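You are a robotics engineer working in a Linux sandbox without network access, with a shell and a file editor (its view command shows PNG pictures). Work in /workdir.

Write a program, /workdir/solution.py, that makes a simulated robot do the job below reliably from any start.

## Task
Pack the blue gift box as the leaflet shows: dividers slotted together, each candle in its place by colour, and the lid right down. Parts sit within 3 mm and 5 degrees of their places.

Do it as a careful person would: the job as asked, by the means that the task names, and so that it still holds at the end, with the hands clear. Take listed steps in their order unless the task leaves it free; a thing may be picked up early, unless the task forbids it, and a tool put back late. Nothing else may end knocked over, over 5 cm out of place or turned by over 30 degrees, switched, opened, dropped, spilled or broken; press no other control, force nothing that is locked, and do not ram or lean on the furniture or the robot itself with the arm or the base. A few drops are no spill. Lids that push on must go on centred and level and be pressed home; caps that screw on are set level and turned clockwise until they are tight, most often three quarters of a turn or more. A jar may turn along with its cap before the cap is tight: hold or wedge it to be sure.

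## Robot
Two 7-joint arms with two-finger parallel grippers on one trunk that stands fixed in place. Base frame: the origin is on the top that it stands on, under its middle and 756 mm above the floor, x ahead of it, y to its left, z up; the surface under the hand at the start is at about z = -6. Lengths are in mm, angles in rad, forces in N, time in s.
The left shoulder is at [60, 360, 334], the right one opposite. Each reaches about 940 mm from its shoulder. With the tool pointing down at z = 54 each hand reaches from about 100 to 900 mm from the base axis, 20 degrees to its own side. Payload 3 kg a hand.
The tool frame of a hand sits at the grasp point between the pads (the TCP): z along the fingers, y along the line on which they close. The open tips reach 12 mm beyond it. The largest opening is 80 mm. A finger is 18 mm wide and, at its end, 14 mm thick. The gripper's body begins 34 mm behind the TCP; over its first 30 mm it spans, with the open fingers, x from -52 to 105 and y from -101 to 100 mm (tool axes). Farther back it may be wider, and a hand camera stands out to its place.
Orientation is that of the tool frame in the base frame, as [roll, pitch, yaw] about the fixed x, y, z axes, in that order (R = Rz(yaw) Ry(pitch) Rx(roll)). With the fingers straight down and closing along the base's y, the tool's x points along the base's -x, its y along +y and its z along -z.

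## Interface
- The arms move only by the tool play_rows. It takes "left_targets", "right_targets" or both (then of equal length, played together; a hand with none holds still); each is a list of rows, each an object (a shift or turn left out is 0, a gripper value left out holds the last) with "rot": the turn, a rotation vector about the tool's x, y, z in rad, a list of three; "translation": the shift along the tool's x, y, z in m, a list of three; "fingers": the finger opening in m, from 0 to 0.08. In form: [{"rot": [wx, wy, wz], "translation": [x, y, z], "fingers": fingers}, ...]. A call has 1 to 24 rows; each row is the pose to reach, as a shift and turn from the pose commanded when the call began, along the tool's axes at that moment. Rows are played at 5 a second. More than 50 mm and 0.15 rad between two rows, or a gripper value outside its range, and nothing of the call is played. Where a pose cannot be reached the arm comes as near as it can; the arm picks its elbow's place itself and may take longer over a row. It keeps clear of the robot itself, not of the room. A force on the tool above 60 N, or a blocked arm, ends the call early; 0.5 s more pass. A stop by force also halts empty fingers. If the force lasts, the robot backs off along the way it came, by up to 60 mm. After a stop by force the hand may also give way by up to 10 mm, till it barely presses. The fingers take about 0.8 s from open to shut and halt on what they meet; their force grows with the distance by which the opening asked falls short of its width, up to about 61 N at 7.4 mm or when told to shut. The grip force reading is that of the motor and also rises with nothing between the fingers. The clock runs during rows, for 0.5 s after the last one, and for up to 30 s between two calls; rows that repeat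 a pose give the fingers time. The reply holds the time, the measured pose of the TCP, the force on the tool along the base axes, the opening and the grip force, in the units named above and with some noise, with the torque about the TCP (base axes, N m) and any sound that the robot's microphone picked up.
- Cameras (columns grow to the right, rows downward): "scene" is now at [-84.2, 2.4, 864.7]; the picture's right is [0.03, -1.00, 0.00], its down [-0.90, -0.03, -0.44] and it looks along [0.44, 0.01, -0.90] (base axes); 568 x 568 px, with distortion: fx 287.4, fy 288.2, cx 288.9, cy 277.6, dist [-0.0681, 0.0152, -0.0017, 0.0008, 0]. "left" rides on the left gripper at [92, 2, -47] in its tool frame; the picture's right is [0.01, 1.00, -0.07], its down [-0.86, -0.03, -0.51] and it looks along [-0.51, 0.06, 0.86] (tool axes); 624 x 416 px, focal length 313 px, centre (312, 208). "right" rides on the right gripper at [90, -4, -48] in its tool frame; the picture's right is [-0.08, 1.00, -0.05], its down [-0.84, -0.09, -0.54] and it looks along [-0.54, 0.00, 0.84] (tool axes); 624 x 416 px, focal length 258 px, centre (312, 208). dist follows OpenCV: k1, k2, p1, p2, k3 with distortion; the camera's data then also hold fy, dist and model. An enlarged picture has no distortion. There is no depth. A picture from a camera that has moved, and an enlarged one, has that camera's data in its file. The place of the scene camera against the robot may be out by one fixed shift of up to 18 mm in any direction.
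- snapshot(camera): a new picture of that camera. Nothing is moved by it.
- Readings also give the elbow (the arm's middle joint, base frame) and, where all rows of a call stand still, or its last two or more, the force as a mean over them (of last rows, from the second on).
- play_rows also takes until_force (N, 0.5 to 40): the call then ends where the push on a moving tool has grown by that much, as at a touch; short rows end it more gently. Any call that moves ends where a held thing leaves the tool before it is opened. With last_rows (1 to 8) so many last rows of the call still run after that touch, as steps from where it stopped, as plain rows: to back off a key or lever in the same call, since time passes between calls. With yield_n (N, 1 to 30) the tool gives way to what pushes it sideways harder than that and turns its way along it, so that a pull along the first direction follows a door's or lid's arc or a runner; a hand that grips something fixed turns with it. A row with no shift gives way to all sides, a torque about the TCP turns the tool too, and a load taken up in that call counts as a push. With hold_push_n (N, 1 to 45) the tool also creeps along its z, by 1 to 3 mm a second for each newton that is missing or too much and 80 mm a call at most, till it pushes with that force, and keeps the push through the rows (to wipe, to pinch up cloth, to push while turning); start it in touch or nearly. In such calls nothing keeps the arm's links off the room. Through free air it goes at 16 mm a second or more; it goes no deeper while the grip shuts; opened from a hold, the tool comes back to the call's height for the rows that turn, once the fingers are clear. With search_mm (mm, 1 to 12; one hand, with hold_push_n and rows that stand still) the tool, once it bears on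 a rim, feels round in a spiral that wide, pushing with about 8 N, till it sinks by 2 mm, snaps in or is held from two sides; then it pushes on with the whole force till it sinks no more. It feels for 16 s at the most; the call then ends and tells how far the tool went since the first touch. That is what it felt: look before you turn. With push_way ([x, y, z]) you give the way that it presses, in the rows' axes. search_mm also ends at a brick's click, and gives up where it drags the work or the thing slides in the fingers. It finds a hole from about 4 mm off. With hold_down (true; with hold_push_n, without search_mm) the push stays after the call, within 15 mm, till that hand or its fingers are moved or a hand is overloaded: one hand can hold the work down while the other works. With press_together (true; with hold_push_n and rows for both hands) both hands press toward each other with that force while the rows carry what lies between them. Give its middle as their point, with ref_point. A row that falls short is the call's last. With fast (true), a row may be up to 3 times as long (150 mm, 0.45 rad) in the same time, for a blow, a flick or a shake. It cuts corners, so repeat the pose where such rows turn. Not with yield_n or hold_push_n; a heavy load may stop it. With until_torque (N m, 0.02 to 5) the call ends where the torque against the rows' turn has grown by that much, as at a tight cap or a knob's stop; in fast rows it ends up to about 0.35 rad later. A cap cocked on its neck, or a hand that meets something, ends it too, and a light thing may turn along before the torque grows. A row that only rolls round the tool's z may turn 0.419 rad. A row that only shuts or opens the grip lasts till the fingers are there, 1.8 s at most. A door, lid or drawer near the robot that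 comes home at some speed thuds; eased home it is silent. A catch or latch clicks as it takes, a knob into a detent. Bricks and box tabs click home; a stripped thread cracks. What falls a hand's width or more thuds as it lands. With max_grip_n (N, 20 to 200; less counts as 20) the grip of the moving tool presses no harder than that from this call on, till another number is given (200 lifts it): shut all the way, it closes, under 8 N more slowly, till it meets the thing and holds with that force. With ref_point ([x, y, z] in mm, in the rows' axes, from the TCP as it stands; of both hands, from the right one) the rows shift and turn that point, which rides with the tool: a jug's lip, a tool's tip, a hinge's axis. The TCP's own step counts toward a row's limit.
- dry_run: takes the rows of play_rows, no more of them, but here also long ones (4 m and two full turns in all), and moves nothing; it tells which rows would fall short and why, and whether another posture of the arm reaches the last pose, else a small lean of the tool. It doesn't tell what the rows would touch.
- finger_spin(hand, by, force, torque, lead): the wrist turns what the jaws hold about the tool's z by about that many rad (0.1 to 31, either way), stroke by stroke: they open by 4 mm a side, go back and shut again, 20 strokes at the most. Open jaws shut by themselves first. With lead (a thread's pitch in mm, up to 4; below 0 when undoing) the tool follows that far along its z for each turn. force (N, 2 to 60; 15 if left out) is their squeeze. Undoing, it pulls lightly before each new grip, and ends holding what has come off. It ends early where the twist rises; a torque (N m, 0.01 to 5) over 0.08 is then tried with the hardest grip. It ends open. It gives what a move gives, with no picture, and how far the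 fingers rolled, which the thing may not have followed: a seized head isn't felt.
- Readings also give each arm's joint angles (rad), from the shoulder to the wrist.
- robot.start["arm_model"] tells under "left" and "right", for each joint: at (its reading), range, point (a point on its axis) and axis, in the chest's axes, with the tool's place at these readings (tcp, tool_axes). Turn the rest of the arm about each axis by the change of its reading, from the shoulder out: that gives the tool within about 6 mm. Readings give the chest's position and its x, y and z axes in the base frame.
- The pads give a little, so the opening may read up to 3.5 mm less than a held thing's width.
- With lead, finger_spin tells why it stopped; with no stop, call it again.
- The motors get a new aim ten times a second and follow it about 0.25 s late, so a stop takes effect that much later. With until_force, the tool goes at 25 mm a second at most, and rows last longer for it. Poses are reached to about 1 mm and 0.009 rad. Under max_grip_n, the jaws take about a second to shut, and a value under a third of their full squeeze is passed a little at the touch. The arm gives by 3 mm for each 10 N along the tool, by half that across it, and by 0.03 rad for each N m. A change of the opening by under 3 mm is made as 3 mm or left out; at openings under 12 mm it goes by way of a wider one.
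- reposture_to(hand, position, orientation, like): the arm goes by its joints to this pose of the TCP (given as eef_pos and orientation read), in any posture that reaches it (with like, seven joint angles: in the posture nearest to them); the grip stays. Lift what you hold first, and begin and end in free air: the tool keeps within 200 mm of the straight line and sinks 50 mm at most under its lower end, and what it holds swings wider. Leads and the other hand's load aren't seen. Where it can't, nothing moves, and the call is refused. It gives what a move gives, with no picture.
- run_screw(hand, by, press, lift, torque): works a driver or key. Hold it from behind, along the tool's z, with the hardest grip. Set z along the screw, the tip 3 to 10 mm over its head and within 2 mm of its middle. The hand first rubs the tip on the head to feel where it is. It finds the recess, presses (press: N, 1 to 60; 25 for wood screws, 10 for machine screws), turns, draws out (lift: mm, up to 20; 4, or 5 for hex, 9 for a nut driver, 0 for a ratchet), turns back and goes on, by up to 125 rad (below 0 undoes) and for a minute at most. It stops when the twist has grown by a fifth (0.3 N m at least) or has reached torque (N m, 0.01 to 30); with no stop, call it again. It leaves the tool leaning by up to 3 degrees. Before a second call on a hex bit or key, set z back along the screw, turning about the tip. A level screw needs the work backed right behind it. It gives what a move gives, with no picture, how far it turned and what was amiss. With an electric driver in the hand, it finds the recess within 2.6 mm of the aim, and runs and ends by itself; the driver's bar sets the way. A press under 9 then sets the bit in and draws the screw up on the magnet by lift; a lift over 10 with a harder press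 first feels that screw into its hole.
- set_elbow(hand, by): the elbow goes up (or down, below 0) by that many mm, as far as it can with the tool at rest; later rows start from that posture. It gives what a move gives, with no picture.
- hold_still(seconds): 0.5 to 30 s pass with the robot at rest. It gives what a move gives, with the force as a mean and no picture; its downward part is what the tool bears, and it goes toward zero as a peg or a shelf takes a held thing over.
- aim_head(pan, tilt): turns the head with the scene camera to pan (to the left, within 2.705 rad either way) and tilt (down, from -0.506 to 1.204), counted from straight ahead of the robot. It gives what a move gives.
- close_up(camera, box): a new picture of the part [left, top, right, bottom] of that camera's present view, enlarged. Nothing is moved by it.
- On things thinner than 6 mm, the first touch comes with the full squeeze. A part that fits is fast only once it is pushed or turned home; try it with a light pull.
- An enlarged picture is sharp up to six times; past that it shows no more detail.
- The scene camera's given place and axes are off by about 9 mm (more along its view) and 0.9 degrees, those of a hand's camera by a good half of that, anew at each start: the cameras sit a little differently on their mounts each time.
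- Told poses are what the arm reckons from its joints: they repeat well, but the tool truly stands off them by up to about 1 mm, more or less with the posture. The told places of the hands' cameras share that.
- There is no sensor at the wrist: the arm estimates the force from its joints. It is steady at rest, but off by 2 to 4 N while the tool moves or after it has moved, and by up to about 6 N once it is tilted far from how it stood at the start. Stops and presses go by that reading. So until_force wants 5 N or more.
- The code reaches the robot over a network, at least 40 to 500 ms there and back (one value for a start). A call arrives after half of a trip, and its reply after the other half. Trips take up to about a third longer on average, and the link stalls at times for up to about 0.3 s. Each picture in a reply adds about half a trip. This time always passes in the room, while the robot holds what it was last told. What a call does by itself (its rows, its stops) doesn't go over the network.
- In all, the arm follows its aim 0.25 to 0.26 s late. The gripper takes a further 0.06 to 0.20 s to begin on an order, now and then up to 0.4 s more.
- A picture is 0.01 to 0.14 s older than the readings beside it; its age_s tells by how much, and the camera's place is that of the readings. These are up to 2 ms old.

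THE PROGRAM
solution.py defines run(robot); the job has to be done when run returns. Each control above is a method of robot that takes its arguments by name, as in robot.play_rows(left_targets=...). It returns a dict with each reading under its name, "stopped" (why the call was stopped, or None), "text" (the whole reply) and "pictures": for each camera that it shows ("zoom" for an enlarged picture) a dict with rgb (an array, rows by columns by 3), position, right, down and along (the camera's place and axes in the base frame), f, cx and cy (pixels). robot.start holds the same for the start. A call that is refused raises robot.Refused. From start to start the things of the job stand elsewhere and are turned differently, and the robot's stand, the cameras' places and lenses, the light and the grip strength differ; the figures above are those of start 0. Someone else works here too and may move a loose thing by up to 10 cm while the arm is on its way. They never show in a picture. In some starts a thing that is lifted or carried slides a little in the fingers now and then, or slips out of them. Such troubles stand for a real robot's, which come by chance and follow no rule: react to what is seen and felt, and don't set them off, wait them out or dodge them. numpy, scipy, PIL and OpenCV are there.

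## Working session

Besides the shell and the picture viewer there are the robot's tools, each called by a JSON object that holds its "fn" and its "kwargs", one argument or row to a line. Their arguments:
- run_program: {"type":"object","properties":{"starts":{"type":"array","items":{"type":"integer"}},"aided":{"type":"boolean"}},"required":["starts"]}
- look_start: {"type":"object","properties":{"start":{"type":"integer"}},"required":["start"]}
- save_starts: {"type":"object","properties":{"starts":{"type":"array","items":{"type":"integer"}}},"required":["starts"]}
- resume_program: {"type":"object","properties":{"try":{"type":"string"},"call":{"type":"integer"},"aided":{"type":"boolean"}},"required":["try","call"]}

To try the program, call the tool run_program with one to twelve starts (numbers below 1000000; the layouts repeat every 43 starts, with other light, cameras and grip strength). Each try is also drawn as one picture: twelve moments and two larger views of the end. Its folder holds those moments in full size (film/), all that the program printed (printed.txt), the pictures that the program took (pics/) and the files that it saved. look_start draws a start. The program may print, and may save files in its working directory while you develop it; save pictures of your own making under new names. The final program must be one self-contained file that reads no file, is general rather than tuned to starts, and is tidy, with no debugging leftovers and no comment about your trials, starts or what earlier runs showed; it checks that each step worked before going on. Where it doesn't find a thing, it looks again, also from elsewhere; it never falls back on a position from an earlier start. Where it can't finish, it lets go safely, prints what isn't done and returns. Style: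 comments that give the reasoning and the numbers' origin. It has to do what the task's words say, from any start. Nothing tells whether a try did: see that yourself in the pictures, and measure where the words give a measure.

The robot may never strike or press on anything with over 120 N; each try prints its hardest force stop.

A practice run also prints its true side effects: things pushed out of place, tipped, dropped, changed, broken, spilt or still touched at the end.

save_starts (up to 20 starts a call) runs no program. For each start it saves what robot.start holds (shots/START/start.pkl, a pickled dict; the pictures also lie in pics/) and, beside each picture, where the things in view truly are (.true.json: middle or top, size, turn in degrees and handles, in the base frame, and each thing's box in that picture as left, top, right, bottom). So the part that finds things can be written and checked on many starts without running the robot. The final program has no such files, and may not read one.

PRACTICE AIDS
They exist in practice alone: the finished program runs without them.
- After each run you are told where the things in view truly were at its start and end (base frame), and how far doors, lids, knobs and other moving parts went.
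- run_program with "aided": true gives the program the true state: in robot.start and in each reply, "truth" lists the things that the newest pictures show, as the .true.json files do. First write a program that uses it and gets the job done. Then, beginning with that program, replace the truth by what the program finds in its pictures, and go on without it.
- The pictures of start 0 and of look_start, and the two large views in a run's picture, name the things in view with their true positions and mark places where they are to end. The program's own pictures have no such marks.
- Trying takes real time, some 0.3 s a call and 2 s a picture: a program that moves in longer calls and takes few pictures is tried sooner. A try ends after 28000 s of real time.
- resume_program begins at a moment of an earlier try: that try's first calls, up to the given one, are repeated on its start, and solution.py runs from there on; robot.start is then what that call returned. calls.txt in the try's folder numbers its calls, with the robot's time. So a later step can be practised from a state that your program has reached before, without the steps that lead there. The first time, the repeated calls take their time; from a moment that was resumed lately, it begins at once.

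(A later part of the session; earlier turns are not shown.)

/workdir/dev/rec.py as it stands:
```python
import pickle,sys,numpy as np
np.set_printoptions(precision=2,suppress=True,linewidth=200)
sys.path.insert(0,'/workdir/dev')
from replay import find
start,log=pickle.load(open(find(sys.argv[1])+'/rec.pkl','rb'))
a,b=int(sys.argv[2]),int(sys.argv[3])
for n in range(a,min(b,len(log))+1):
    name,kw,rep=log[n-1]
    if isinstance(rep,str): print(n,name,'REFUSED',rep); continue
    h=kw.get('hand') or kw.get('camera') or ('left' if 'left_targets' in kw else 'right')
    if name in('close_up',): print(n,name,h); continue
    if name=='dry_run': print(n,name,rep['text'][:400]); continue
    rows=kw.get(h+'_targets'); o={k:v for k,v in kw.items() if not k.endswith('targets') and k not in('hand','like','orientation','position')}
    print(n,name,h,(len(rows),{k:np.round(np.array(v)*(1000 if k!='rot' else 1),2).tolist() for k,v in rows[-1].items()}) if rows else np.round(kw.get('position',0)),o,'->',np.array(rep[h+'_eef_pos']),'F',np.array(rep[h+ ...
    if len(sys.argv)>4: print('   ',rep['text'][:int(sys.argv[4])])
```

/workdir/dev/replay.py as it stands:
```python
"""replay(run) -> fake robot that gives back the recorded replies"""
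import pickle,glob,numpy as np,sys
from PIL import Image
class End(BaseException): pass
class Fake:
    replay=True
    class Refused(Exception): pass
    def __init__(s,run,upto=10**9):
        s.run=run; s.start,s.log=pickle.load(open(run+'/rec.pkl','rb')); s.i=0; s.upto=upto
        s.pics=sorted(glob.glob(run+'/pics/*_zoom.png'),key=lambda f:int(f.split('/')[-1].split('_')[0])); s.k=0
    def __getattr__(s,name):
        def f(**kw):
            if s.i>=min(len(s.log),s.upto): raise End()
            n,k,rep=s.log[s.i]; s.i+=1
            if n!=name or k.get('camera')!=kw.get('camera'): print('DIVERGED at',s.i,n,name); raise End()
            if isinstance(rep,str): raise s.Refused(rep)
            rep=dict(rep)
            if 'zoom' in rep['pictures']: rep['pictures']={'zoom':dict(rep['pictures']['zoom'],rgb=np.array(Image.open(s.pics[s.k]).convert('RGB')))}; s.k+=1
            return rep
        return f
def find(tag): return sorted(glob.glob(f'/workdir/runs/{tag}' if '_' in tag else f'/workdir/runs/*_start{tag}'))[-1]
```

{"fn": "run_program", "kwargs": {
  "starts": [0,1,2,3]
}}

```text
start 0: the program ran to its end; ended at 715 s after 503 calls; force stops 0; side effects: none; picture: runs/018_start0/film.png
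truly, at the start (base frame, mm): gift box middle [330.0, 46.0, 11.0], turned -172.0 degrees; long divider middle [262.0, 252.0, 22.0], turned 96.0 degrees; short divider middle [305.0, 257.0, 22.0], turned 96.0 degrees; short divider middle [348.0, 261.0, 22.0], turned 96.0 degrees; purple votive middle [330.0, -409.0, 33.0], turned 140.0 degrees; cream votive middle [376.0, 387.0, 32.0], turned -93.0 degrees; yellow votive middle [431.0, 419.0, 21.0], turned -80.0 degrees; yellow votive middle [235.0, -329.0, 21.0], turned -56.0 degrees; cream votive middle [256.0, -405.0, 21.0], turned 78.0 degrees; purple votive middle [317.0, 370.0, 32.0], turned -25.0 degrees; gift box lid middle [462.0, -236.0, 36.0], turned -101.0 degrees; gift box leaflet middle [663.0, -294.0, 126.0], turned -84.0 degrees; yellow t-shirt middle [626.0, 97.0, 39.0], its own corners (two of the hem, then the upper outer ends) [[525.0, 130.0, -5.0], [558.0, 115.0, -5.0], [533.0, 49.0, 24.0], [533.0, 62.0, -3.0]], the middle of its top edge [686.0, 80.0, 72.0], 12% lying open; lid board middle [398.0, -295.0, -1.0], turned -82.0 degrees; divider board middle [343.0, 261.0, 5.0], turned -84.0 degrees
truly, at the end (base frame, mm): gift box middle [331.0, 44.0, 11.0], turned -172.0 degrees; long divider middle [331.0, 44.0, 12.0], turned 8.0 degrees; short divider middle [308.0, 41.0, 12.0], turned 98.0 degrees; short divider middle [354.0, 47.0, 12.0], turned 98.0 degrees; purple votive middle [289.0, 15.0, 24.0], turned -168.0 degrees; cream votive middle [335.0, 21.0, 24.0], turned -137.0 degrees; yellow votive middle [382.0, 25.0, 24.0], turned -131.0 degrees; yellow votive middle [282.0, 61.0, 24.0], turned 57.0 degrees; cream votive middle [545.0, -274.0, 19.0], turned 52.0 degrees; purple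 votive middle [376.0, 72.0, 24.0], turned -77.0 degrees; gift box lid middle [462.0, -236.0, 36.0], turned -101.0 degrees; lid board middle [398.0, -295.0, -1.0], turned -82.0 degrees; divider board middle [343.0, 261.0, 5.0], turned -84.0 degrees
; lid@[ 466. -238.   21.] 0.82; leaflet@[ 658. -293.  129.] 0.97; long divider@[330.  43.  12.] 0.75; short divider@[308.  40.  13.] 0.75; short divider@[354.  48.  12.] 0.75; purple candle@[375.  71.  20.] 0.96; purple candle@[289.  15.  19.] 0.92; yellow candle@[379.  28.  24.] 0.83; yellow candle@[282.  60.  20.] 0.98; cream candle@[334.  21.  20.] 0.99; cream candle@[ 535. -270.   24.] 0.00
Setback: no cream candle was found.
#445 t635 search  -> box@[331.  43.  11.] 0.79; rack@[305. 257.  10.] 1.00; lid@[ 466. -238.   21.] 0.82; leaflet@[ 658. -293.  129.] 0.97; long divider@[330.  43.  12.] 0.75; short divider@[308.  40.  13.] 0.75; short divider@[354.  48.  12.] 0.75; purple candle@[375.  71.  20.] 0.96; purple candle@[289.  15.  19.] 0.92; yellow candle@[379.  28.  24.] 0.83; yellow candle@[282.  60.  20.] 0.98; cream candle@[334.  21.  20.] 0.99; cream candle@[ 535. -270.   24.] 0.00
Setback: no cream candle was found.
#463 t659 search  -> box@[331.  43.  11.] 0.79; rack@[305. 257.  10.] 1.00; lid@[ 466. -238.   21.] 0.82; leaflet@[ 658. -293.  129.] 0.97; long divider@[330.  43.  12.] 0.75; short divider@[308.  40.  13.] 0.75; short divider@[354.  48.  12.] 0.75; purple candle@[375.  71.  20.] 0.96; purple candle@[289.  15.  19.] 0.92; yellow candle@[379.  28.  24.] 0.83; yellow candle@[282.  60.  20.] 0.98; cream candle@[334.  21.  20.] 0.99; cream candle@[ 535. -270.   24.] 0.00
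Setback: no cream candle was found.
#481 t683 search  -> box@[331.  43.  11.] 0.79; rack@[305. 257.  10.] 1.00; lid@[ 466. -238.   21.] 0.82; leaflet@[ 658. -293.  129.] 0.97; long divider@[330.  43.  12.] 0.75; short divider@[308.  40.  13.] 0.75; short divider@[354.  48.  12.] 0.75; purple candle@[375.  71.  20.] 0.96; purple candle@[289.  15.  19.] 0.92; yellow candle@[379.  28.  24.] 0.83; yellow candle@[282.  60.  20.] 0.98; cream candle@[334.  21.  20.] 0.99; cream candle@[ 535. -270.   24.] 0.00
Setback: no cream candle was found.
#499 t707 search  -> box@[331.  43.  11.] 0.79; rack@[305. 257.  10.] 1.00; lid@[ 466. -238.   21.] 0.82; leaflet@[ 658. -293.  129.] 0.97; long divider@[330.  43.  12.] 0.75; short divider@[308.  40.  13.] 0.75; short divider@[354.  48.  12.] 0.75; purple candle@[375.  71.  20.] 0.96; purple candle@[289.  15.  19.] 0.92; yellow candle@[379.  28.  24.] 0.83; yellow candle@[282.  60.  20.] 0.98; cream candle@[334.  21.  20.] 0.99; cream candle@[ 535. -270.   24.] 0.00
Setback: no cream candle was found.
END calls 503 sim 715 s cpu 102 s

start 1: the program ran to its end; ended at 965 s after 628 calls; force stops 0; side effects: none; picture: runs/018_start1/film.png
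truly, at the start (base frame, mm): gift box middle [394.0, 32.0, 15.0], turned -58.0 degrees; long divider middle [273.0, 316.0, 27.0], turned 94.0 degrees; short divider middle [318.0, 319.0, 27.0], turned 94.0 degrees; short divider middle [363.0, 322.0, 27.0], turned 94.0 degrees; purple votive middle [195.0, -197.0, 26.0], turned -137.0 degrees; cream votive middle [485.0, 259.0, 37.0], turned -37.0 degrees; yellow votive middle [285.0, -371.0, 37.0], turned -137.0 degrees; yellow votive middle [249.0, -317.0, 37.0], turned -3.0 degrees; cream votive middle [443.0, 234.0, 37.0], turned -136.0 degrees; purple votive middle [367.0, 194.0, 37.0], turned -94.0 degrees; gift box lid middle [450.0, -268.0, 40.0], turned 114.0 degrees; gift box leaflet middle [646.0, -338.0, 129.0], turned -88.0 degrees; yellow t-shirt middle [634.0, 63.0, 42.0], its own corners (two of the hem, then the upper outer ends) [[535.0, 102.0, -2.0], [567.0, 85.0, -2.0], [539.0, 20.0, 27.0], [540.0, 34.0, 1.0]], the middle of its top edge [694.0, 44.0, 75.0], 12% lying open; lid board middle [380.0, -287.0, 2.0], turned -88.0 degrees; divider board middle [358.0, 321.0, 8.0], turned -86.0 degrees
truly, at the end (base frame, mm): gift box middle [397.0, 35.0, 15.0], turned -59.0 degrees; long divider middle [398.0, 35.0, 16.0], turned 121.0 degrees; short divider middle [385.0, 55.0, 16.0], turned 32.0 degrees; short divider middle [410.0, 14.0, 16.0], turned 32.0 degrees; purple votive middle [352.0, 63.0, 29.0], turned -76.0 degrees; cream votive middle [375.0, 22.0, 29.0], turned -63.0 degrees; yellow votive middle [403.0, -18.0, 29.0], turned -121.0 degrees; yellow votive middle [394.0, 88.0, 29.0], turned -16.0 degrees; cream votive middle [418.0, 47.0, 29.0], turned -150.0 degrees; purple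 votive middle [443.0, 6.0, 29.0], turned -78.0 degrees; gift box lid middle [450.0, -268.0, 40.0], turned 114.0 degrees; divider board middle [358.0, 321.0, 8.0], turned -86.0 degrees; lid board middle [380.0, -287.0, 2.0], turned -88.0 degrees; gift box leaflet middle [646.0, -338.0, 129.0], turned -88.0 degrees
 21.] 0.83; leaflet@[ 642. -337.  132.] 0.97; long divider@[398.  34.  16.] 0.75; short divider@[385.  55.  14.] 0.75; short divider@[410.  14.  16.] 0.75; purple candle@[443.   6.  24.] 1.00; purple candle@[353.  63.  24.] 0.91; yellow candle@[394.  87.  24.] 0.90; yellow candle@[551.  35.  23.] 0.00 LYING; cream candle@[419.  47.  24.] 0.96; cream candle@[377.  23.  24.] 0.97
Setback: no yellow candle was found.
#570 t875 search  -> box@[398.  34.  15.] 0.90; rack@[319. 319.  14.] 1.00; lid@[ 456. -271.   21.] 0.83; leaflet@[ 642. -337.  132.] 0.97; long divider@[398.  34.  16.] 0.75; short divider@[385.  55.  14.] 0.75; short divider@[410.  14.  16.] 0.75; purple candle@[443.   6.  24.] 1.00; purple candle@[353.  63.  24.] 0.91; yellow candle@[394.  87.  24.] 0.90; yellow candle@[551.  35.  23.] 0.00 LYING; cream candle@[419.  47.  24.] 0.96; cream candle@[377.  23.  24.] 0.97
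Setback: no yellow candle was found.
#588 t901 search  -> box@[398.  34.  15.] 0.90; rack@[319. 319.  14.] 1.00; lid@[ 456. -271.   21.] 0.83; leaflet@[ 642. -337.  132.] 0.97; long divider@[398.  34.  16.] 0.75; short divider@[385.  55.  14.] 0.75; short divider@[410.  14.  16.] 0.75; purple candle@[443.   6.  24.] 1.00; purple candle@[353.  63.  24.] 0.91; yellow candle@[394.  87.  24.] 0.90; yellow candle@[551.  35.  23.] 0.00 LYING; cream candle@[419.  47.  24.] 0.96; cream candle@[377.  23.  24.] 0.97
Setback: no yellow candle was found.
#606 t929 search  -> box@[398.  34.  15.] 0.90; rack@[319. 319.  14.] 1.00; lid@[ 456. -271.   21.] 0.83; leaflet@[ 642. -337.  132.] 0.97; long divider@[398.  34.  16.] 0.75; short divider@[385.  55.  14.] 0.75; short divider@[410.  14.  16.] 0.75; purple candle@[443.   6.  24.] 1.00; purple candle@[353.  63.  24.] 0.91; yellow candle@[394.  87.  24.] 0.90; yellow candle@[551.  35.  23.] 0.00 LYING; cream candle@[419.  47.  24.] 0.96; cream candle@[377.  23.  24.] 0.97
Setback: no yellow candle was found.
#624 t956 search  -> box@[398.  34.  15.] 0.90; rack@[319. 319.  14.] 1.00; lid@[ 456. -271.   21.] 0.83; leaflet@[ 642. -337.  132.] 0.97; long divider@[398.  34.  16.] 0.75; short divider@[385.  55.  14.] 0.75; short divider@[410.  14.  16.] 0.75; purple candle@[443.   6.  24.] 1.00; purple candle@[353.  63.  24.] 0.91; yellow candle@[394.  87.  24.] 0.90; yellow candle@[551.  35.  23.] 0.00 LYING; cream candle@[419.  47.  24.] 0.96; cream candle@[377.  23.  24.] 0.97
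Setback: no yellow candle was found.
END calls 628 sim 964 s cpu 112 s

start 2: the program ran to its end; ended at 459 s after 344 calls; force stops 0; side effects: none; picture: runs/018_start2/film.png
truly, at the start (base frame, mm): gift box middle [381.0, 7.0, 16.0], turned 49.0 degrees; long divider middle [237.0, 282.0, 27.0], turned 110.0 degrees; short divider middle [278.0, 297.0, 27.0], turned 110.0 degrees; short divider middle [319.0, 311.0, 27.0], turned 110.0 degrees; cream votive middle [372.0, 346.0, 37.0], turned 91.0 degrees; purple votive middle [387.0, 226.0, 37.0], turned 48.0 degrees; yellow votive middle [306.0, -162.0, 36.0], turned 139.0 degrees; yellow votive middle [176.0, -241.0, 26.0], turned -102.0 degrees; purple votive middle [270.0, -214.0, 36.0], turned -49.0 degrees; cream votive middle [401.0, 424.0, 37.0], turned 79.0 degrees; gift box lid middle [407.0, -222.0, 40.0], turned -98.0 degrees; yellow t-shirt middle [600.0, 95.0, 44.0], its own corners (two of the hem, then the upper outer ends) [[500.0, 129.0, 0.0], [532.0, 113.0, 0.0], [507.0, 47.0, 29.0], [507.0, 61.0, 2.0]], the middle of its top edge [660.0, 78.0, 77.0], 12% lying open; gift box leaflet middle [637.0, -317.0, 131.0], turned -85.0 degrees; divider board middle [315.0, 309.0, 9.0], turned -70.0 degrees; lid board middle [381.0, -278.0, 3.0], turned -84.0 degrees
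truly, at the end (base frame, mm): gift box middle [382.0, 10.0, 16.0], turned 49.0 degrees; gift box lid middle [382.0, 9.0, 51.0], turned -131.0 degrees; divider board middle [315.0, 310.0, 9.0], turned -71.0 degrees; lid board middle [381.0, -278.0, 3.0], turned -84.0 degrees; gift box leaflet middle [637.0, -317.0, 131.0], turned -85.0 degrees
0 deg) put 1.5(0 deg) w39
#225 t308 sight left yellow candle@[ 307. -162.   28.] True -> 3.26
#228 t310 sight left yellow candle@[ 306. -161.   31.] False -> 1.56
#237 t320 measure_held  -> yellow candle box [381.4  10.   -1.3   0.    0.   48.7] grip [ 0.1  0.2 46.6 -0.  -0.4 -0. ] sup (0.93,0.89,0.49,0.81) gap 38.3 right
#240 t322 measure_held  -> yellow candle box [381.9  10.4  -1.2   0.    0.   48.8] grip [-0.8  0.1 46.3  0.1 -0.4 -0. ] sup (0.94,0.92,0.66,0.71) gap 38.3 right
#243 t330 lower  -> -0.2 F[-0.1 -1.3  2.5]
miss [-0.5  0.1 -0.4  0.1 -0.2 -0. ]
#248 t334 move  -> purple candle@[ 269. -214.   32.] left d0.0 take 0.3(0 deg) put 1.5(0 deg) w39
#252 t341 sight left purple candle@[ 269. -214.   32.] True -> 0.86
#255 t344 sight left purple candle@[ 270. -214.   32.] False -> 1.51
#264 t354 measure_held  -> purple candle box [381.6   9.7  -1.2   0.    0.   48.8] grip [-2.1 -0.1 47.6  0.2 -0.9  0. ] sup (0.91,0.93,0.80,0.63) gap 38.5 right
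#267 t356 measure_held  -> purple candle box [381.6   9.6  -1.2   0.    0.   48.8] grip [-1.8  0.3 47.6  0.1 -1.   0. ] sup (0.93,0.87,0.67,0.44) gap 38.5 right
#270 t364 lower  -> -0.7 F[-0.5 -1.2  2.1]
miss [ 0.1 -0.1 -0.6  0.4 -0.6  0. ]
#275 t369 move  -> yellow candle@[ 177. -240.   22.] left d0.0 take 0.7(0 deg) put 1.6(0 deg) w39
#279 t375 sight left yellow candle@[ 177. -240.   22.] True -> 1.46
#282 t377 sight left yellow candle@[ 176. -241.   22.] False -> 1.30
#291 t388 measure_held  -> yellow candle box [381.7   9.1  -0.9   0.    0.   48.8] grip [-0.   0.2 47.3 -0.2 -0.   0. ] sup (0.76,0.92,0.83,0.83) gap 38.7 right
#294 t390 measure_held  -> yellow candle box [381.7   9.1  -0.7   0.    0.   48.7] grip [ 0.2  0.1 47.  -0.1  0.3 -0. ] sup (0.79,0.92,0.59,0.68) gap 38.7 right
#301 t401 lower  -> -1.1 F[-1.5  0.5  2.4]
miss [ 0.2  1.2 -1.1  0.  -0.4  0.1]
#306 t406 move  -> lid@[ 408. -223.   29.] right d0.0 take 1.2(0 deg) put 0.7(0 deg) w18
#310 t414 sight right lid@[ 408. -223.   29.] True -> 2.83
#313 t416 sight right lid@[ 406. -221.   30.] False -> 0.30
#322 t427 measure_held  -> lid box [380.5   9.9  -0.9   0.    0.   48.8] grip [ 0.4  0.3 56.8  0.1 -0.1  0. ] sup (0.85,0.79,0.91,0.84) gap 16.9 left
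#325 t429 measure_held  -> lid box [380.8   9.8  -0.8   0.    0.   48.8] grip [ 0.3  0.3 56.7  0.1 -0.2  0. ] sup (None,0.76,0.91,0.88) gap 16.9 left
#334 t441 lower  -> -0.3 F[1.  1.  0.9]
#335 t443 lower  -> -0.9 F[-2.3 -1.4 18.9]
miss [ 0.1 -0.2  0.1  0.1  0.1  0.2]
END calls 344 sim 459 s cpu 46 s

start 3: the program ran to its end; ended at 453 s after 335 calls; force stops 0; side effects: none; picture: runs/018_start3/film.png
truly, at the start (base frame, mm): gift box middle [414.0, 16.0, 8.0], turned -94.0 degrees; long divider middle [285.0, 322.0, 20.0], turned 90.0 degrees; short divider middle [329.0, 322.0, 20.0], turned 90.0 degrees; short divider middle [373.0, 322.0, 20.0], turned 90.0 degrees; purple votive middle [402.0, 215.0, 30.0], turned -38.0 degrees; cream votive middle [349.0, 445.0, 30.0], turned 84.0 degrees; yellow votive middle [274.0, -362.0, 30.0], turned -151.0 degrees; yellow votive middle [213.0, -148.0, 19.0], turned 110.0 degrees; cream votive middle [213.0, -227.0, 19.0], turned -63.0 degrees; purple votive middle [434.0, 423.0, 30.0], turned 147.0 degrees; gift box lid middle [454.0, -239.0, 33.0], turned -74.0 degrees; gift box leaflet middle [657.0, -286.0, 123.0], turned -86.0 degrees; yellow t-shirt middle [630.0, 114.0, 37.0], its own corners (two of the hem, then the upper outer ends) [[530.0, 149.0, -8.0], [562.0, 133.0, -8.0], [536.0, 68.0, 21.0], [537.0, 82.0, -5.0]], the middle of its top edge [690.0, 97.0, 69.0], 12% lying open; lid board middle [390.0, -261.0, -4.0], turned -89.0 degrees; divider board middle [368.0, 322.0, 2.0], turned -90.0 degrees
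truly, at the end (base frame, mm): gift box middle [415.0, 17.0, 8.0], turned -94.0 degrees; gift box lid middle [415.0, 17.0, 44.0], turned -94.0 degrees; divider board middle [368.0, 322.0, 2.0], turned -90.0 degrees; lid board middle [390.0, -261.0, -4.0], turned -89.0 degrees; gift box leaflet middle [657.0, -286.0, 123.0], turned -86.0 degrees
34 deg) put 2.6(34 deg) w39
#218 t300 sight right yellow candle@[ 276. -364.   19.] True -> 7.95
#221 t302 sight right yellow candle@[ 271. -361.   24.] False -> 1.50
#230 t314 measure_held  -> yellow candle box [414.3  15.9  -8.4   0.    0.   85.7] grip [27.8  0.  38.1  0.  34.3  0. ] sup (None,0.84,0.86,0.65) gap 38.6 left
#233 t316 measure_held  -> yellow candle box [414.3  15.6  -8.7   0.    0.   85.7] grip [27.4  0.1 38.  -0.1 33.   0.1] sup (None,0.85,0.91,0.77) gap 38.6 left
#236 t323 lower  -> 0.3 F[ 0.4 -1.7  1.7]
miss [-0.1 -1.5 -0.7 -1.3  0.   0. ]
#241 t328 move  -> yellow candle@[ 211. -147.   22.] left d0.0 take 0.6(0 deg) put 2.0(0 deg) w39
#245 t337 sight left yellow candle@[ 211. -147.   22.] True -> 8.28
#248 t339 sight left yellow candle@[ 212. -149.   14.] False -> 2.22
#259 t352 measure_held  -> yellow candle box [414.1  16.1  -8.5   0.    0.   85.6] grip [-0.2 -0.5 47.5  0.3  1.2 -0. ] sup (0.90,0.85,0.86,0.60) gap 38.6 right
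#262 t354 measure_held  -> yellow candle box [414.2  16.2  -8.3   0.    0.   85.6] grip [-0.8 -0.6 47.7  0.4  1.1 -0. ] sup (0.85,0.88,0.71,0.77) gap 38.6 right
#271 t368 lower  -> -0.6 F[ 2.1 -0.3  0.5]
miss [-0.1 -1.  -0.9  0.2 -0.   0.2]
#276 t373 move  -> cream candle@[ 212. -226.   15.] left d0.0 take 0.3(0 deg) put 1.7(0 deg) w39
#280 t380 sight left cream candle@[ 212. -226.   15.] True -> 0.73
#283 t382 sight left cream candle@[ 212. -226.   15.] False -> 0.63
#292 t394 measure_held  -> cream candle box [414.3  16.1  -8.    0.    0.   85.7] grip [-0.5 -0.  47.   0.1  0.7  0. ] sup (0.85,0.89,0.82,0.74) gap 38.6 right
#295 t396 measure_held  -> cream candle box [414.2  16.1  -8.1   0.    0.   85.7] grip [-0.4  0.  47.  -0.   1.   0. ] sup (0.85,0.87,0.71,0.78) gap 38.6 right
#298 t403 lower  -> -0.7 F[ 1.4 -2.4  1.1]
miss [ 0.4 -0.1 -0.7 -0.  -0.5  0.3]
#303 t408 move  -> lid@[ 461. -242.   14.] right d0.0 take 0.7(0 deg) put 0.6(0 deg) w18
#307 t416 sight right lid@[ 461. -242.   14.] True -> 12.61
#310 t417 sight right lid@[ 453. -239.   24.] False -> 0.53
#319 t428 measure_held  -> lid box [414.6  16.3  -8.4   0.    0.   85.7] grip [-0.6 -0.2 58.2  0.2 -0.2  0. ] sup (None,0.79,0.83,0.80) gap 16.8 left
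#322 t430 measure_held  -> lid box [414.4  16.6  -8.3   0.    0.   85.5] grip [-0.8 -0.  57.8  0.2 -0.2  0. ] sup (None,0.80,0.77,0.82) gap 16.8 left
#325 t436 lower  -> -0.1 F[-0.6 -1.2  1.5]
#326 t437 lower  -> -0.6 F[-3.7 -6.5 21.8]
miss [ 0.2 -0.1  0.6  0.   0.2 -0.1]
END calls 335 sim 453 s cpu 50 s
```

```bash
cd /workdir && for s in 0 1; do echo == $s; cut -c1-330 runs/018_start$s/printed.txt | grep -v "measure_held\|lower" | head -75 | cut -c1-230; done
```

```text
== 0
#10 t16 search  -> box@[308.  47.  22.] 0.79; rack@[281. 258.  23.] 0.97; lid@[ 448. -238.   29.] 0.81; leaflet@[ 638. -291.  141.] 0.97; long divider@[ 0.  0. 15.] 0.00; short divider@[ 0.  0. 15.] 0.00; short divider@[ 0.  0. 15
#23 t42 calibrate left -> [-1.3 -1.4 -0.1 -0.3 -0.3  0.2] scene [-5.4 -4.8 26.2  0.6  0.4  0.2] scale 0.9916 box [329.3  45.7  -5.6   0.    0.    8.5]
#37 t65 calibrate right -> [ 0.2 -9.1 -5.1 -0.6 -0.4 -0.2] scene [-6.2 -3.5 27.2  0.6  0.5  0.2] scale 0.9918 box [328.9  45.   -6.6   0.    0.    8.5]
#44 t70 search  -> box@[329.  45.  10.] 0.79; rack@[304. 255.   9.] 0.98; lid@[ 466. -238.   21.] 0.82; leaflet@[ 658. -293.  129.] 0.97; long divider@[-0.  0. 15.] 0.00; short divider@[ 0.  0. 15.] 0.00; short divider@[ 0.  0. 15
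#45 t70 read_leaflet scene -> (yellow,cream,purple,purple,cream,yellow)
#46 t70 find_board  -> 1
#46 t70 move  -> long divider@[261. 251.  21.] right d0.0 take 1.2(0 deg) put 0.7(0 deg) w2
#51 t85 sight right long divider@[261. 251.  21.] True -> 1.03
#54 t87 sight right long divider@[261. 251.  22.] False -> 0.57
miss [-0.4 -0.2  0.2 -0.5 -0.1 -0.1]
#75 t116 move  -> short divider@[347. 261.  21.] left d1.1 take 3.0(0 deg) put 1.0(0 deg) w2
#79 t125 sight left short divider@[347. 261.  21.] True -> 1.59
#82 t127 sight left short divider@[348. 261.  23.] False -> 0.27
miss [ 1.4 -0.5 -0.1 -0.2  0.1  0.3]
#103 t155 move  -> short divider@[305. 257.  23.] left d1.9 take 2.8(11 deg) put 0.8(11 deg) w2
#109 t169 sight left short divider@[305. 257.  23.] True -> 0.27
#112 t171 sight left short divider@[305. 257.  23.] False -> 0.34
miss [-0.1 -0.3  1.5  0.   0.3  0.1]
#133 t198 move  -> yellow candle@[426. 415.  19.] left d0.0 take 1.2(0 deg) put 1.6(0 deg) w39
#137 t206 sight left yellow candle@[426. 415.  19.] True -> 5.14
#140 t208 sight left yellow candle@[429. 419.  18.] False -> 0.81
miss [-1.7  0.3  3.2  0.4  0.6 -0. ]
#160 t235 move  -> cream candle@[375. 388.  28.] left d0.8 take 1.3(11 deg) put 2.1(11 deg) w39
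#166 t245 sight left cream candle@[375. 388.  28.] True -> 0.56
#169 t247 sight left cream candle@[375. 387.  29.] False -> 0.40
miss [-0.3  0.3 -0.6 -0.3 -0.2  0.2]
#190 t274 move  -> purple candle@[317. 370.  30.] left d1.6 take 1.5(23 deg) put 2.5(23 deg) w39
#194 t283 sight left purple candle@[317. 370.  30.] True -> 0.76
#197 t285 sight left purple candle@[317. 370.  30.] False -> 1.25
miss [ 2.  -0.3 -0.6 -0.2  0.1 -0.1]
#217 t311 move  -> purple candle@[ 333. -413.   21.] right d0.8 take 2.5(11 deg) put 2.4(11 deg) w39
#221 t322 sight right purple candle@[ 333. -413.   21.] True -> 10.50
#224 t324 sight right purple candle@[ 326. -407.   25.] False -> 4.50
miss [ 1.5 -0.8 -0.9 -0.4 -0.4  0.1]
#244 t351 move  -> cream candle@[ 259. -406.   19.] right d1.6 take 4.9(23 deg) put 3.3(23 deg) w39
#250 t363 sight right cream candle@[ 259. -406.   19.] True -> 3.84
#253 t365 sight right cream candle@[ 255. -405.   19.] False -> 0.93
#259 t373 find_clearings  -> ([144.   92.   -6.6],[180.  -28.   -6.6],[468.  -64.   -6.6])
#260 reposture_to STOP stopped (right hand): the held thing left the tool; the commanded pose is now the measured one []
#260 t376 set_down R(right 0.8 o45) !! the right arm was stopped: stopped (right hand): the held thing left the tool; the commanded pose is now the measured one
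Setback: the right arm was stopped: stopped (right hand): the held thing left the tool; the commanded pose is now the measured one.
#260 t376 move  -> yellow candle@[ 235. -331.   19.] right d4.0 take 1.0(57 deg) put 2.7(57 deg) w39
#266 t386 sight right yellow candle@[ 235. -331.   19.] True -> 2.17
#269 t389 sight right yellow candle@[ 236. -330.   18.] False -> 1.25
miss [ 0.4  0.2 -0.6  0.7 -0.4 -0.2]
#297 t426 search  -> box@[331.  43.  11.] 0.79; rack@[305. 257.  10.] 1.00; lid@[ 466. -238.   21.] 0.82; leaflet@[ 658. -293.  129.] 0.97; long divider@[330.  43.  12.] 0.75; short divider@[308.  40.  13.] 0.75; short divider@[35
#297 t426 move  -> cream candle@[ 535. -270.   24.] right d0.0 take 1.1(0 deg) put 2.2(0 deg) w39
#303 t439 sight right cream candle@[ 535. -270.   24.] True -> inf
Setback: the cream candle isn't where it was.
#319 t462 search  -> box@[331.  43.  11.] 0.79; rack@[305. 257.  10.] 1.00; lid@[ 466. -238.   21.] 0.82; leaflet@[ 658. -293.  129.] 0.97; long divider@[330.  43.  12.] 0.75; short divider@[308.  40.  13.] 0.75; short divider@[35
Setback: no cream candle was found.
#337 t487 search  -> box@[331.  43.  11.] 0.79; rack@[305. 257.  10.] 1.00; lid@[ 466. -238.   21.] 0.82; leaflet@[ 658. -293.  129.] 0.97; long divider@[330.  43.  12.] 0.75; short divider@[308.  40.  13.] 0.75; short divider@[35
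Setback: no cream candle was found.
#355 t512 search  -> box@[331.  43.  11.] 0.79; rack@[305. 257.  10.] 1.00; lid@[ 466. -238.   21.] 0.82; leaflet@[ 658. -293.  129.] 0.97; long divider@[330.  43.  12.] 0.75; short divider@[308.  40.  13.] 0.75; short divider@[35
Setback: no cream candle was found.
#373 t537 search  -> box@[331.  43.  11.] 0.79; rack@[305. 257.  10.] 1.00; lid@[ 466. -238.   21.] 0.82; leaflet@[ 658. -293.  129.] 0.97; long divider@[330.  43.  12.] 0.75; short divider@[308.  40.  13.] 0.75; short divider@[35
Setback: no cream candle was found.
#391 t562 search  -> box@[331.  43.  11.] 0.79; rack@[305. 257.  10.] 1.00; lid@[ 466. -238.   21.] 0.82; leaflet@[ 658. -293.  129.] 0.97; long divider@[330.  43.  12.] 0.75; short divider@[308.  40.  13.] 0.75; short divider@[35
Setback: no cream candle was found.
#409 t585 search  -> box@[331.  43.  11.] 0.79; rack@[305. 257.  10.] 1.00; lid@[ 466. -238.   21.] 0.82; leaflet@[ 658. -293.  129.] 0.97; long divider@[330.  43.  12.] 0.75; short divider@[308.  40.  13.] 0.75; short divider@[35
Setback: no cream candle was found.
#427 t609 search  -> box@[331.  43.  11.] 0.79; rack@[305. 257.  10.] 1.00; lid@[ 466. -238.   21.] 0.82; leaflet@[ 658. -293.  129.] 0.97; long divider@[330.  43.  12.] 0.75; short divider@[308.  40.  13.] 0.75; short divider@[35
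Setback: no cream candle was found.
#445 t635 search  -> box@[331.  43.  11.] 0.79; rack@[305. 257.  10.] 1.00; lid@[ 466. -238.   21.] 0.82; leaflet@[ 658. -293.  129.] 0.97; long divider@[330.  43.  12.] 0.75; short divider@[308.  40.  13.] 0.75; short divider@[35
Setback: no cream candle was found.
#463 t659 search  -> box@[331.  43.  11.] 0.79; rack@[305. 257.  10.] 1.00; lid@[ 466. -238.   21.] 0.82; leaflet@[ 658. -293.  129.] 0.97; long divider@[330.  43.  12.] 0.75; short divider@[308.  40.  13.] 0.75; short divider@[35
Setback: no cream candle was found.
#481 t683 search  -> box@[331.  43.  11.] 0.79; rack@[305. 257.  10.] 1.00; lid@[ 466. -238.   21.] 0.82; leaflet@[ 658. -293.  129.] 0.97; long divider@[330.  43.  12.] 0.75; short divider@[308.  40.  13.] 0.75; short divider@[35
Setback: no cream candle was found.
#499 t707 search  -> box@[331.  43.  11.] 0.79; rack@[305. 257.  10.] 1.00; lid@[ 466. -238.   21.] 0.82; leaflet@[ 658. -293.  129.] 0.97; long divider@[330.  43.  12.] 0.75; short divider@[308.  40.  13.] 0.75; short divider@[35
Setback: no cream candle was found.
END calls 503 sim 715 s cpu 102 s
== 1
#10 t15 search  -> box@[401.  15.  43.] 0.73; rack@[0. 0. 6.] 0.00; lid@[ 454. -282.   66.] 0.76; leaflet@[ 679. -372.  135.] 0.58; long divider@[ 0.  0. 15.] 0.00; short divider@[ 0.  0. 15.] 0.00; short divider@[ 0.  0. 15.] 0.0
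#22 t44 calibrate left !! the left camera didn't see enough of the box
Setback: the left camera didn't see enough of the box.
#34 t64 calibrate left !! the left camera didn't see enough of the box
Setback: the left camera didn't see enough of the box.
#46 t86 calibrate left !! the left camera didn't see enough of the box
Setback: the left camera didn't see enough of the box.
#58 t107 calibrate left !! the left camera didn't see enough of the box
Setback: the left camera didn't see enough of the box.
#70 t127 calibrate left !! the left camera didn't see enough of the box
Setback: the left camera didn't see enough of the box.
#82 t147 calibrate left !! the left camera didn't see enough of the box
Setback: the left camera didn't see enough of the box.
#94 t167 calibrate left !! the left camera didn't see enough of the box
Setback: the left camera didn't see enough of the box.
#106 t188 calibrate left !! the left camera didn't see enough of the box
Setback: the left camera didn't see enough of the box.
#118 t209 calibrate left !! the left camera didn't see enough of the box
Setback: the left camera didn't see enough of the box.
#131 t229 calibrate left -> [-0.4  1.2  6.4  0.2  0.1  0. ] scene [-0.8 11.5 14.2 -0.6 -1.   0.3] scale 1.0306 box [394.5  32.3  -2.8   0.    0.  -58.3]
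#145 t253 calibrate right -> [-2.7 -2.1 -7.8 -0.4  0.1  0.5] scene [-0.5 11.6 13.3 -0.6 -1.   0.3] scale 1.0312 box [394.4  32.4  -2.4   0.    0.  -58.2]
#152 t259 search  -> box@[395.  32.  14.] 0.90; rack@[317. 318.  17.] 0.98; lid@[ 456. -271.   21.] 0.83; leaflet@[ 642. -337.  132.] 0.97; long divider@[ 0.  0. 16.] 0.00; short divider@[ 0.  0. 16.] 0.00; short divider@[ 0.  0. 
#153 t259 read_leaflet scene -> (yellow,cream,purple,purple,cream,yellow)
#154 t259 find_board  -> 1
#154 t259 move  -> long divider@[273. 316.  30.] right d0.0 take 1.3(0 deg) put 0.8(0 deg) w2
#160 t279 sight right long divider@[273. 316.  30.] True -> 3.00
#163 t282 sight right long divider@[273. 316.  27.] False -> 0.31
miss [-0.3 -0.5  0.8 -0.2 -0.1 -0.1]
#186 t314 move  -> short divider@[363. 322.  27.] left d1.9 take 2.5(11 deg) put 0.9(11 deg) w2
#190 t323 sight left short divider@[363. 322.  27.] True -> 0.92
#193 t326 sight left short divider@[364. 322.  27.] False -> 0.42
miss [ 0.1 -0.1  0.7 -0.3  0.4  0.8]
#218 t359 move  -> short divider@[319. 319.  26.] left d2.7 take 2.5(23 deg) put 1.2(23 deg) w2
#222 t367 sight left short divider@[319. 319.  26.] True -> 0.53
#225 t369 sight left short divider@[319. 319.  27.] False -> 0.42
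miss [ 0.5  0.4 -1.2  0.4 -0.5 -0.4]
#246 t398 move  -> cream candle@[485. 259.  32.] left d0.0 take 0.7(0 deg) put 1.4(0 deg) w40
#250 t406 sight left cream candle@[485. 259.  32.] True -> 1.19
#253 t408 sight left cream candle@[486. 259.  32.] False -> inf
Setback: the cream candle isn't where it was.
#253 t408 move  -> cream candle@[444. 235.  32.] left d0.0 take 0.7(0 deg) put 1.3(0 deg) w40
#257 t413 sight left cream candle@[444. 235.  32.] True -> 1.04
#260 t415 sight left cream candle@[443. 234.  32.] False -> 0.27
miss [ 0.9  0.7 -0.8  0.9 -1.   0.1]
#280 t444 move  -> cream candle@[436. 322.  33.] left d0.0 take 1.0(0 deg) put 1.3(0 deg) w40
#284 t451 sight left cream candle@[436. 322.  33.] True -> 1.57
#287 t453 sight left cream candle@[436. 323.  33.] False -> 0.27
miss [-0.1  0.7 -0.9  0.4 -0.6  0.1]
#307 t482 move  -> purple candle@[365. 190.  28.] left d0.0 take 1.4(0 deg) put 1.3(0 deg) w40
#311 t489 sight left purple candle@[365. 190.  28.] True -> 5.76
#314 t492 sight left purple candle@[367. 194.  31.] False -> 0.55
miss [ 0.7  0.9 -0.7 -0.1 -0.8 -0. ]
#334 t520 move  -> yellow candle@[ 288. -375.   24.] right d2.4 take 1.7(34 deg) put 2.2(34 deg) w40
#338 t530 sight right yellow candle@[ 288. -375.   24.] True -> inf
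Setback: the yellow candle isn't where it was.
#338 t530 move  -> yellow candle@[ 251. -319.   27.] right d2.4 take 2.5(34 deg) put 2.4(34 deg) w40
#342 t536 sight right yellow candle@[ 251. -319.   27.] True -> 6.91
#345 t538 sight right yellow candle@[ 247. -316.   31.] False -> 1.67
miss [ 1.  -1.3 -0.7 -0.9 -0.4  0.5]
#365 t567 move  -> yellow candle@[ 284. -371.   32.] right d2.4 take 1.7(34 deg) put 2.2(34 deg) w40
#370 t576 sight right yellow candle@[ 284. -371.   32.] True -> 1.89
#373 t578 sight right yellow candle@[ 283. -370.   31.] False -> 1.79
Setback: the yellow candle doesn't show in its seat.
#393 t608 move  -> purple candle@[ 188. -193.   19.] left d0.0 take 0.8(0 deg) put 2.0(0 deg) w40
#399 t620 sight left purple candle@[ 188. -193.   19.] True -> 8.04
#402 t622 sight left purple candle@[ 194. -198.   20.] False -> 0.67
miss [ 0.1 -0.8 -1.  -0.1  0.5  0.1]
#438 t674 search  -> box@[398.  34.  15.] 0.90; rack@[319. 319.  14.] 1.00; lid@[ 456. -271.   21.] 0.83; leaflet@[ 642. -337.  132.] 0.97; long divider@[398.  34.  16.] 0.75; short divider@[385.  55.  14.] 0.75; short divider@[41
Setback: no yellow candle was found.
#454 t697 search  -> box@[398.  34.  15.] 0.90; rack@[319. 319.  14.] 1.00; lid@[ 456. -271.   21.] 0.83; leaflet@[ 642. -337.  132.] 0.97; long divider@[398.  34.  16.] 0.75; short divider@[385.  55.  14.] 0.75; short divider@[41
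Setback: no yellow candle was found.
#462 t706 search  -> box@[398.  34.  15.] 0.90; rack@[319. 319.  14.] 1.00; lid@[ 456. -271.   21.] 0.83; leaflet@[ 642. -337.  132.] 0.97; long divider@[398.  34.  16.] 0.75; short divider@[385.  55.  14.] 0.75; short divider@[41
#464 t715 find_wick yellow candle@[551.  35.  23.] !! the yellow candle isn't where it was
Setback: the yellow candle isn't where it was.
#480 t739 search  -> box@[398.  34.  15.] 0.90; rack@[319. 319.  14.] 1.00; lid@[ 456. -271.   21.] 0.83; leaflet@[ 642. -337.  132.] 0.97; long divider@[398.  34.  16.] 0.75; short divider@[385.  55.  14.] 0.75; short divider@[41
```

```bash
cd /workdir && python3 dev/rec.py 018_start0 250 266; python3 dev/rec.py 018_start0 260 260 1500; ls runs/018_start0 | head -20; ls runs/018_start0/film
```

```text
250 close_up right
251 dry_run every row is in reach
252 play_rows right (4, {'translation': [3.35, -1.32, 36.34], 'rot': [-0.0, -0.0, 0.0]}) {} -> [ 268.5 -412.8   78.3] F [-0.8  1.  -0.3] gap 56.0 q [ 1.61  0.66 -1.57  2.95  1.02  1.01 -0.5 ] None
253 close_up right
254 dry_run every row is in reach
255 play_rows right (2, {'translation': [-0.28, -0.1, 15.89], 'rot': [-0.0, 0.0, 0.0]}) {} -> [ 263.3 -409.4   63.4] F [-0.6  0.7  0.2] gap 56.0 q [ 1.54  0.63 -1.48  2.95  1.07  0.96 -0.52] None
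256 play_rows right (7, {'translation': [0.0, 0.0, 25.0], 'rot': [0.0, 0.0, 0.0]}) {'until_force': 9} -> [ 254.5 -405.    39.7] F [-0.2  0.3  0. ] gap 56.0 q [ 1.41  0.61 -1.29  2.95  1.18  0.88 -0.57] None
257 play_rows right (2, {'fingers': 0.0}) {'max_grip_n': 40} -> [ 254.5 -405.    39.7] F [-0.3  0.5  0.1] gap 38.3 q [ 1.41  0.61 -1.29  2.95  1.18  0.88 -0.57] None
258 play_rows right (12, {'translation': [36.86, -0.0, -87.19], 'rot': [0.0, 0.0, 0.0]}) {} -> [ 254.4 -404.9  135.3] F [-0.9  0.  -0.7] gap 38.3 q [ 1.93  0.86 -1.94  3.01  0.89  1.26 -0.44] None
259 close_up scene
260 reposture_to right [ 484. -358.  169.] {} -> [ 440.7 -373.1  156.1] F [-1.9  1.2 -0.1] gap 20.6 q [ 1.63  0.56 -1.61  2.56  0.66  1.03 -0.51] stopped (right hand): the held thing left the tool; the commanded pose is now the measured
261 reposture_to left [503. 128. 267.] {} -> [503.  127.8 266.6] F [-0.2  0.8  1.6] gap 80.0 q [ 0.27  0.08  0.13  2.11  0.24  1.22 -2.51] None
262 play_rows right (2, {'fingers': 54.68}) {} -> [ 439.4 -373.3  155.5] F [-1.2  0.7 -0.4] gap 54.8 q [ 1.63  0.56 -1.61  2.56  0.67  1.02 -0.51] None
263 reposture_to right [ 332. -367.   78.] {} -> [ 331.3 -366.9   78.3] F [-2.6 -1.   0. ] gap 54.8 q [ 1.15  0.46 -1.04  2.59  0.36  1.15 -0.31] None
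264 reposture_to right [ 288. -340.   68.] {} -> [ 288.  -340.7   68. ] F [-2.9 -0.1  0.8] gap 54.8 q [ 0.78  0.39 -0.6   2.57  0.17  1.24 -0.19] None
265 reposture_to right [ 296. -315.   82.] {} -> [ 296.3 -314.7   82.5] F [-4.1 -0.8  0. ] gap 54.8 q [ 0.49  0.32 -0.26  2.53  0.03  1.3  -0.08] None
266 close_up right
260 reposture_to right [ 484. -358.  169.] {} -> [ 440.7 -373.1  156.1] F [-1.9  1.2 -0.1] gap 20.6 q [ 1.63  0.56 -1.61  2.56  0.66  1.03 -0.51] stopped (right hand): the held thing left the tool; the commanded pose is now the measured
    time: 376.3
left_eef_pos: [313.6, 309.8, 261.1]
left_orientation: [3.138, 0.503, 1.534]
left_ft_force: [0.7, 0.6, 2.1]
left_torque: [0.04, 0.06, 0.05]
left_finger_gap: 80.0
left_gripper_force: 0.2
left_joint angles: [-0.52, -0.932, 0.403, 2.988, 0.82, 1.347, -2.222]
left_elbow: [-105.1, 228.0, 583.1]
right_eef_pos: [440.7, -373.1, 156.1]
right_orientation: [3.14, -0.264, 3.11]
right_ft_force: [-1.9, 1.2, -0.1]
right_torque: [-0.19, -0.24, 0.06]
right_finger_gap: 20.6
right_gripper_force: 0.1
right_joint angles: [1.627, 0.565, -1.611, 2.559, 0.663, 1.03, -0.508]
right_elbow: [133.1, -189.0, 603.1]
chest position: [0.2, 0.1, 333.9]
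chest axes: [[1.0, 0.0001, 0.0], [-0.0001, 1.0, 0.0], [0.0, 0.0, 1.0]]
head pan, tilt: [0.033, 1.112]
heard: thud
stopped (right hand): the held thing left the tool; the commanded pose is now the measured one
calls.txt
film
film.png
o007.jpg
o008.jpg
o009.jpg
o010.jpg
o012.jpg
o014.jpg
o016.jpg
o018.jpg
o020.jpg
o022.jpg
o023.jpg
o026.jpg
o028.jpg
o030.jpg
o032.jpg
o034.jpg
o036.jpg
00_0s.png
01_25s.png
02_65s.png
03_90s.png
04_130s.png
05_169s.png
06_243s.png
07_301s.png
08_419s.png
09_521s.png
10_678s.png
11_715s.png
```

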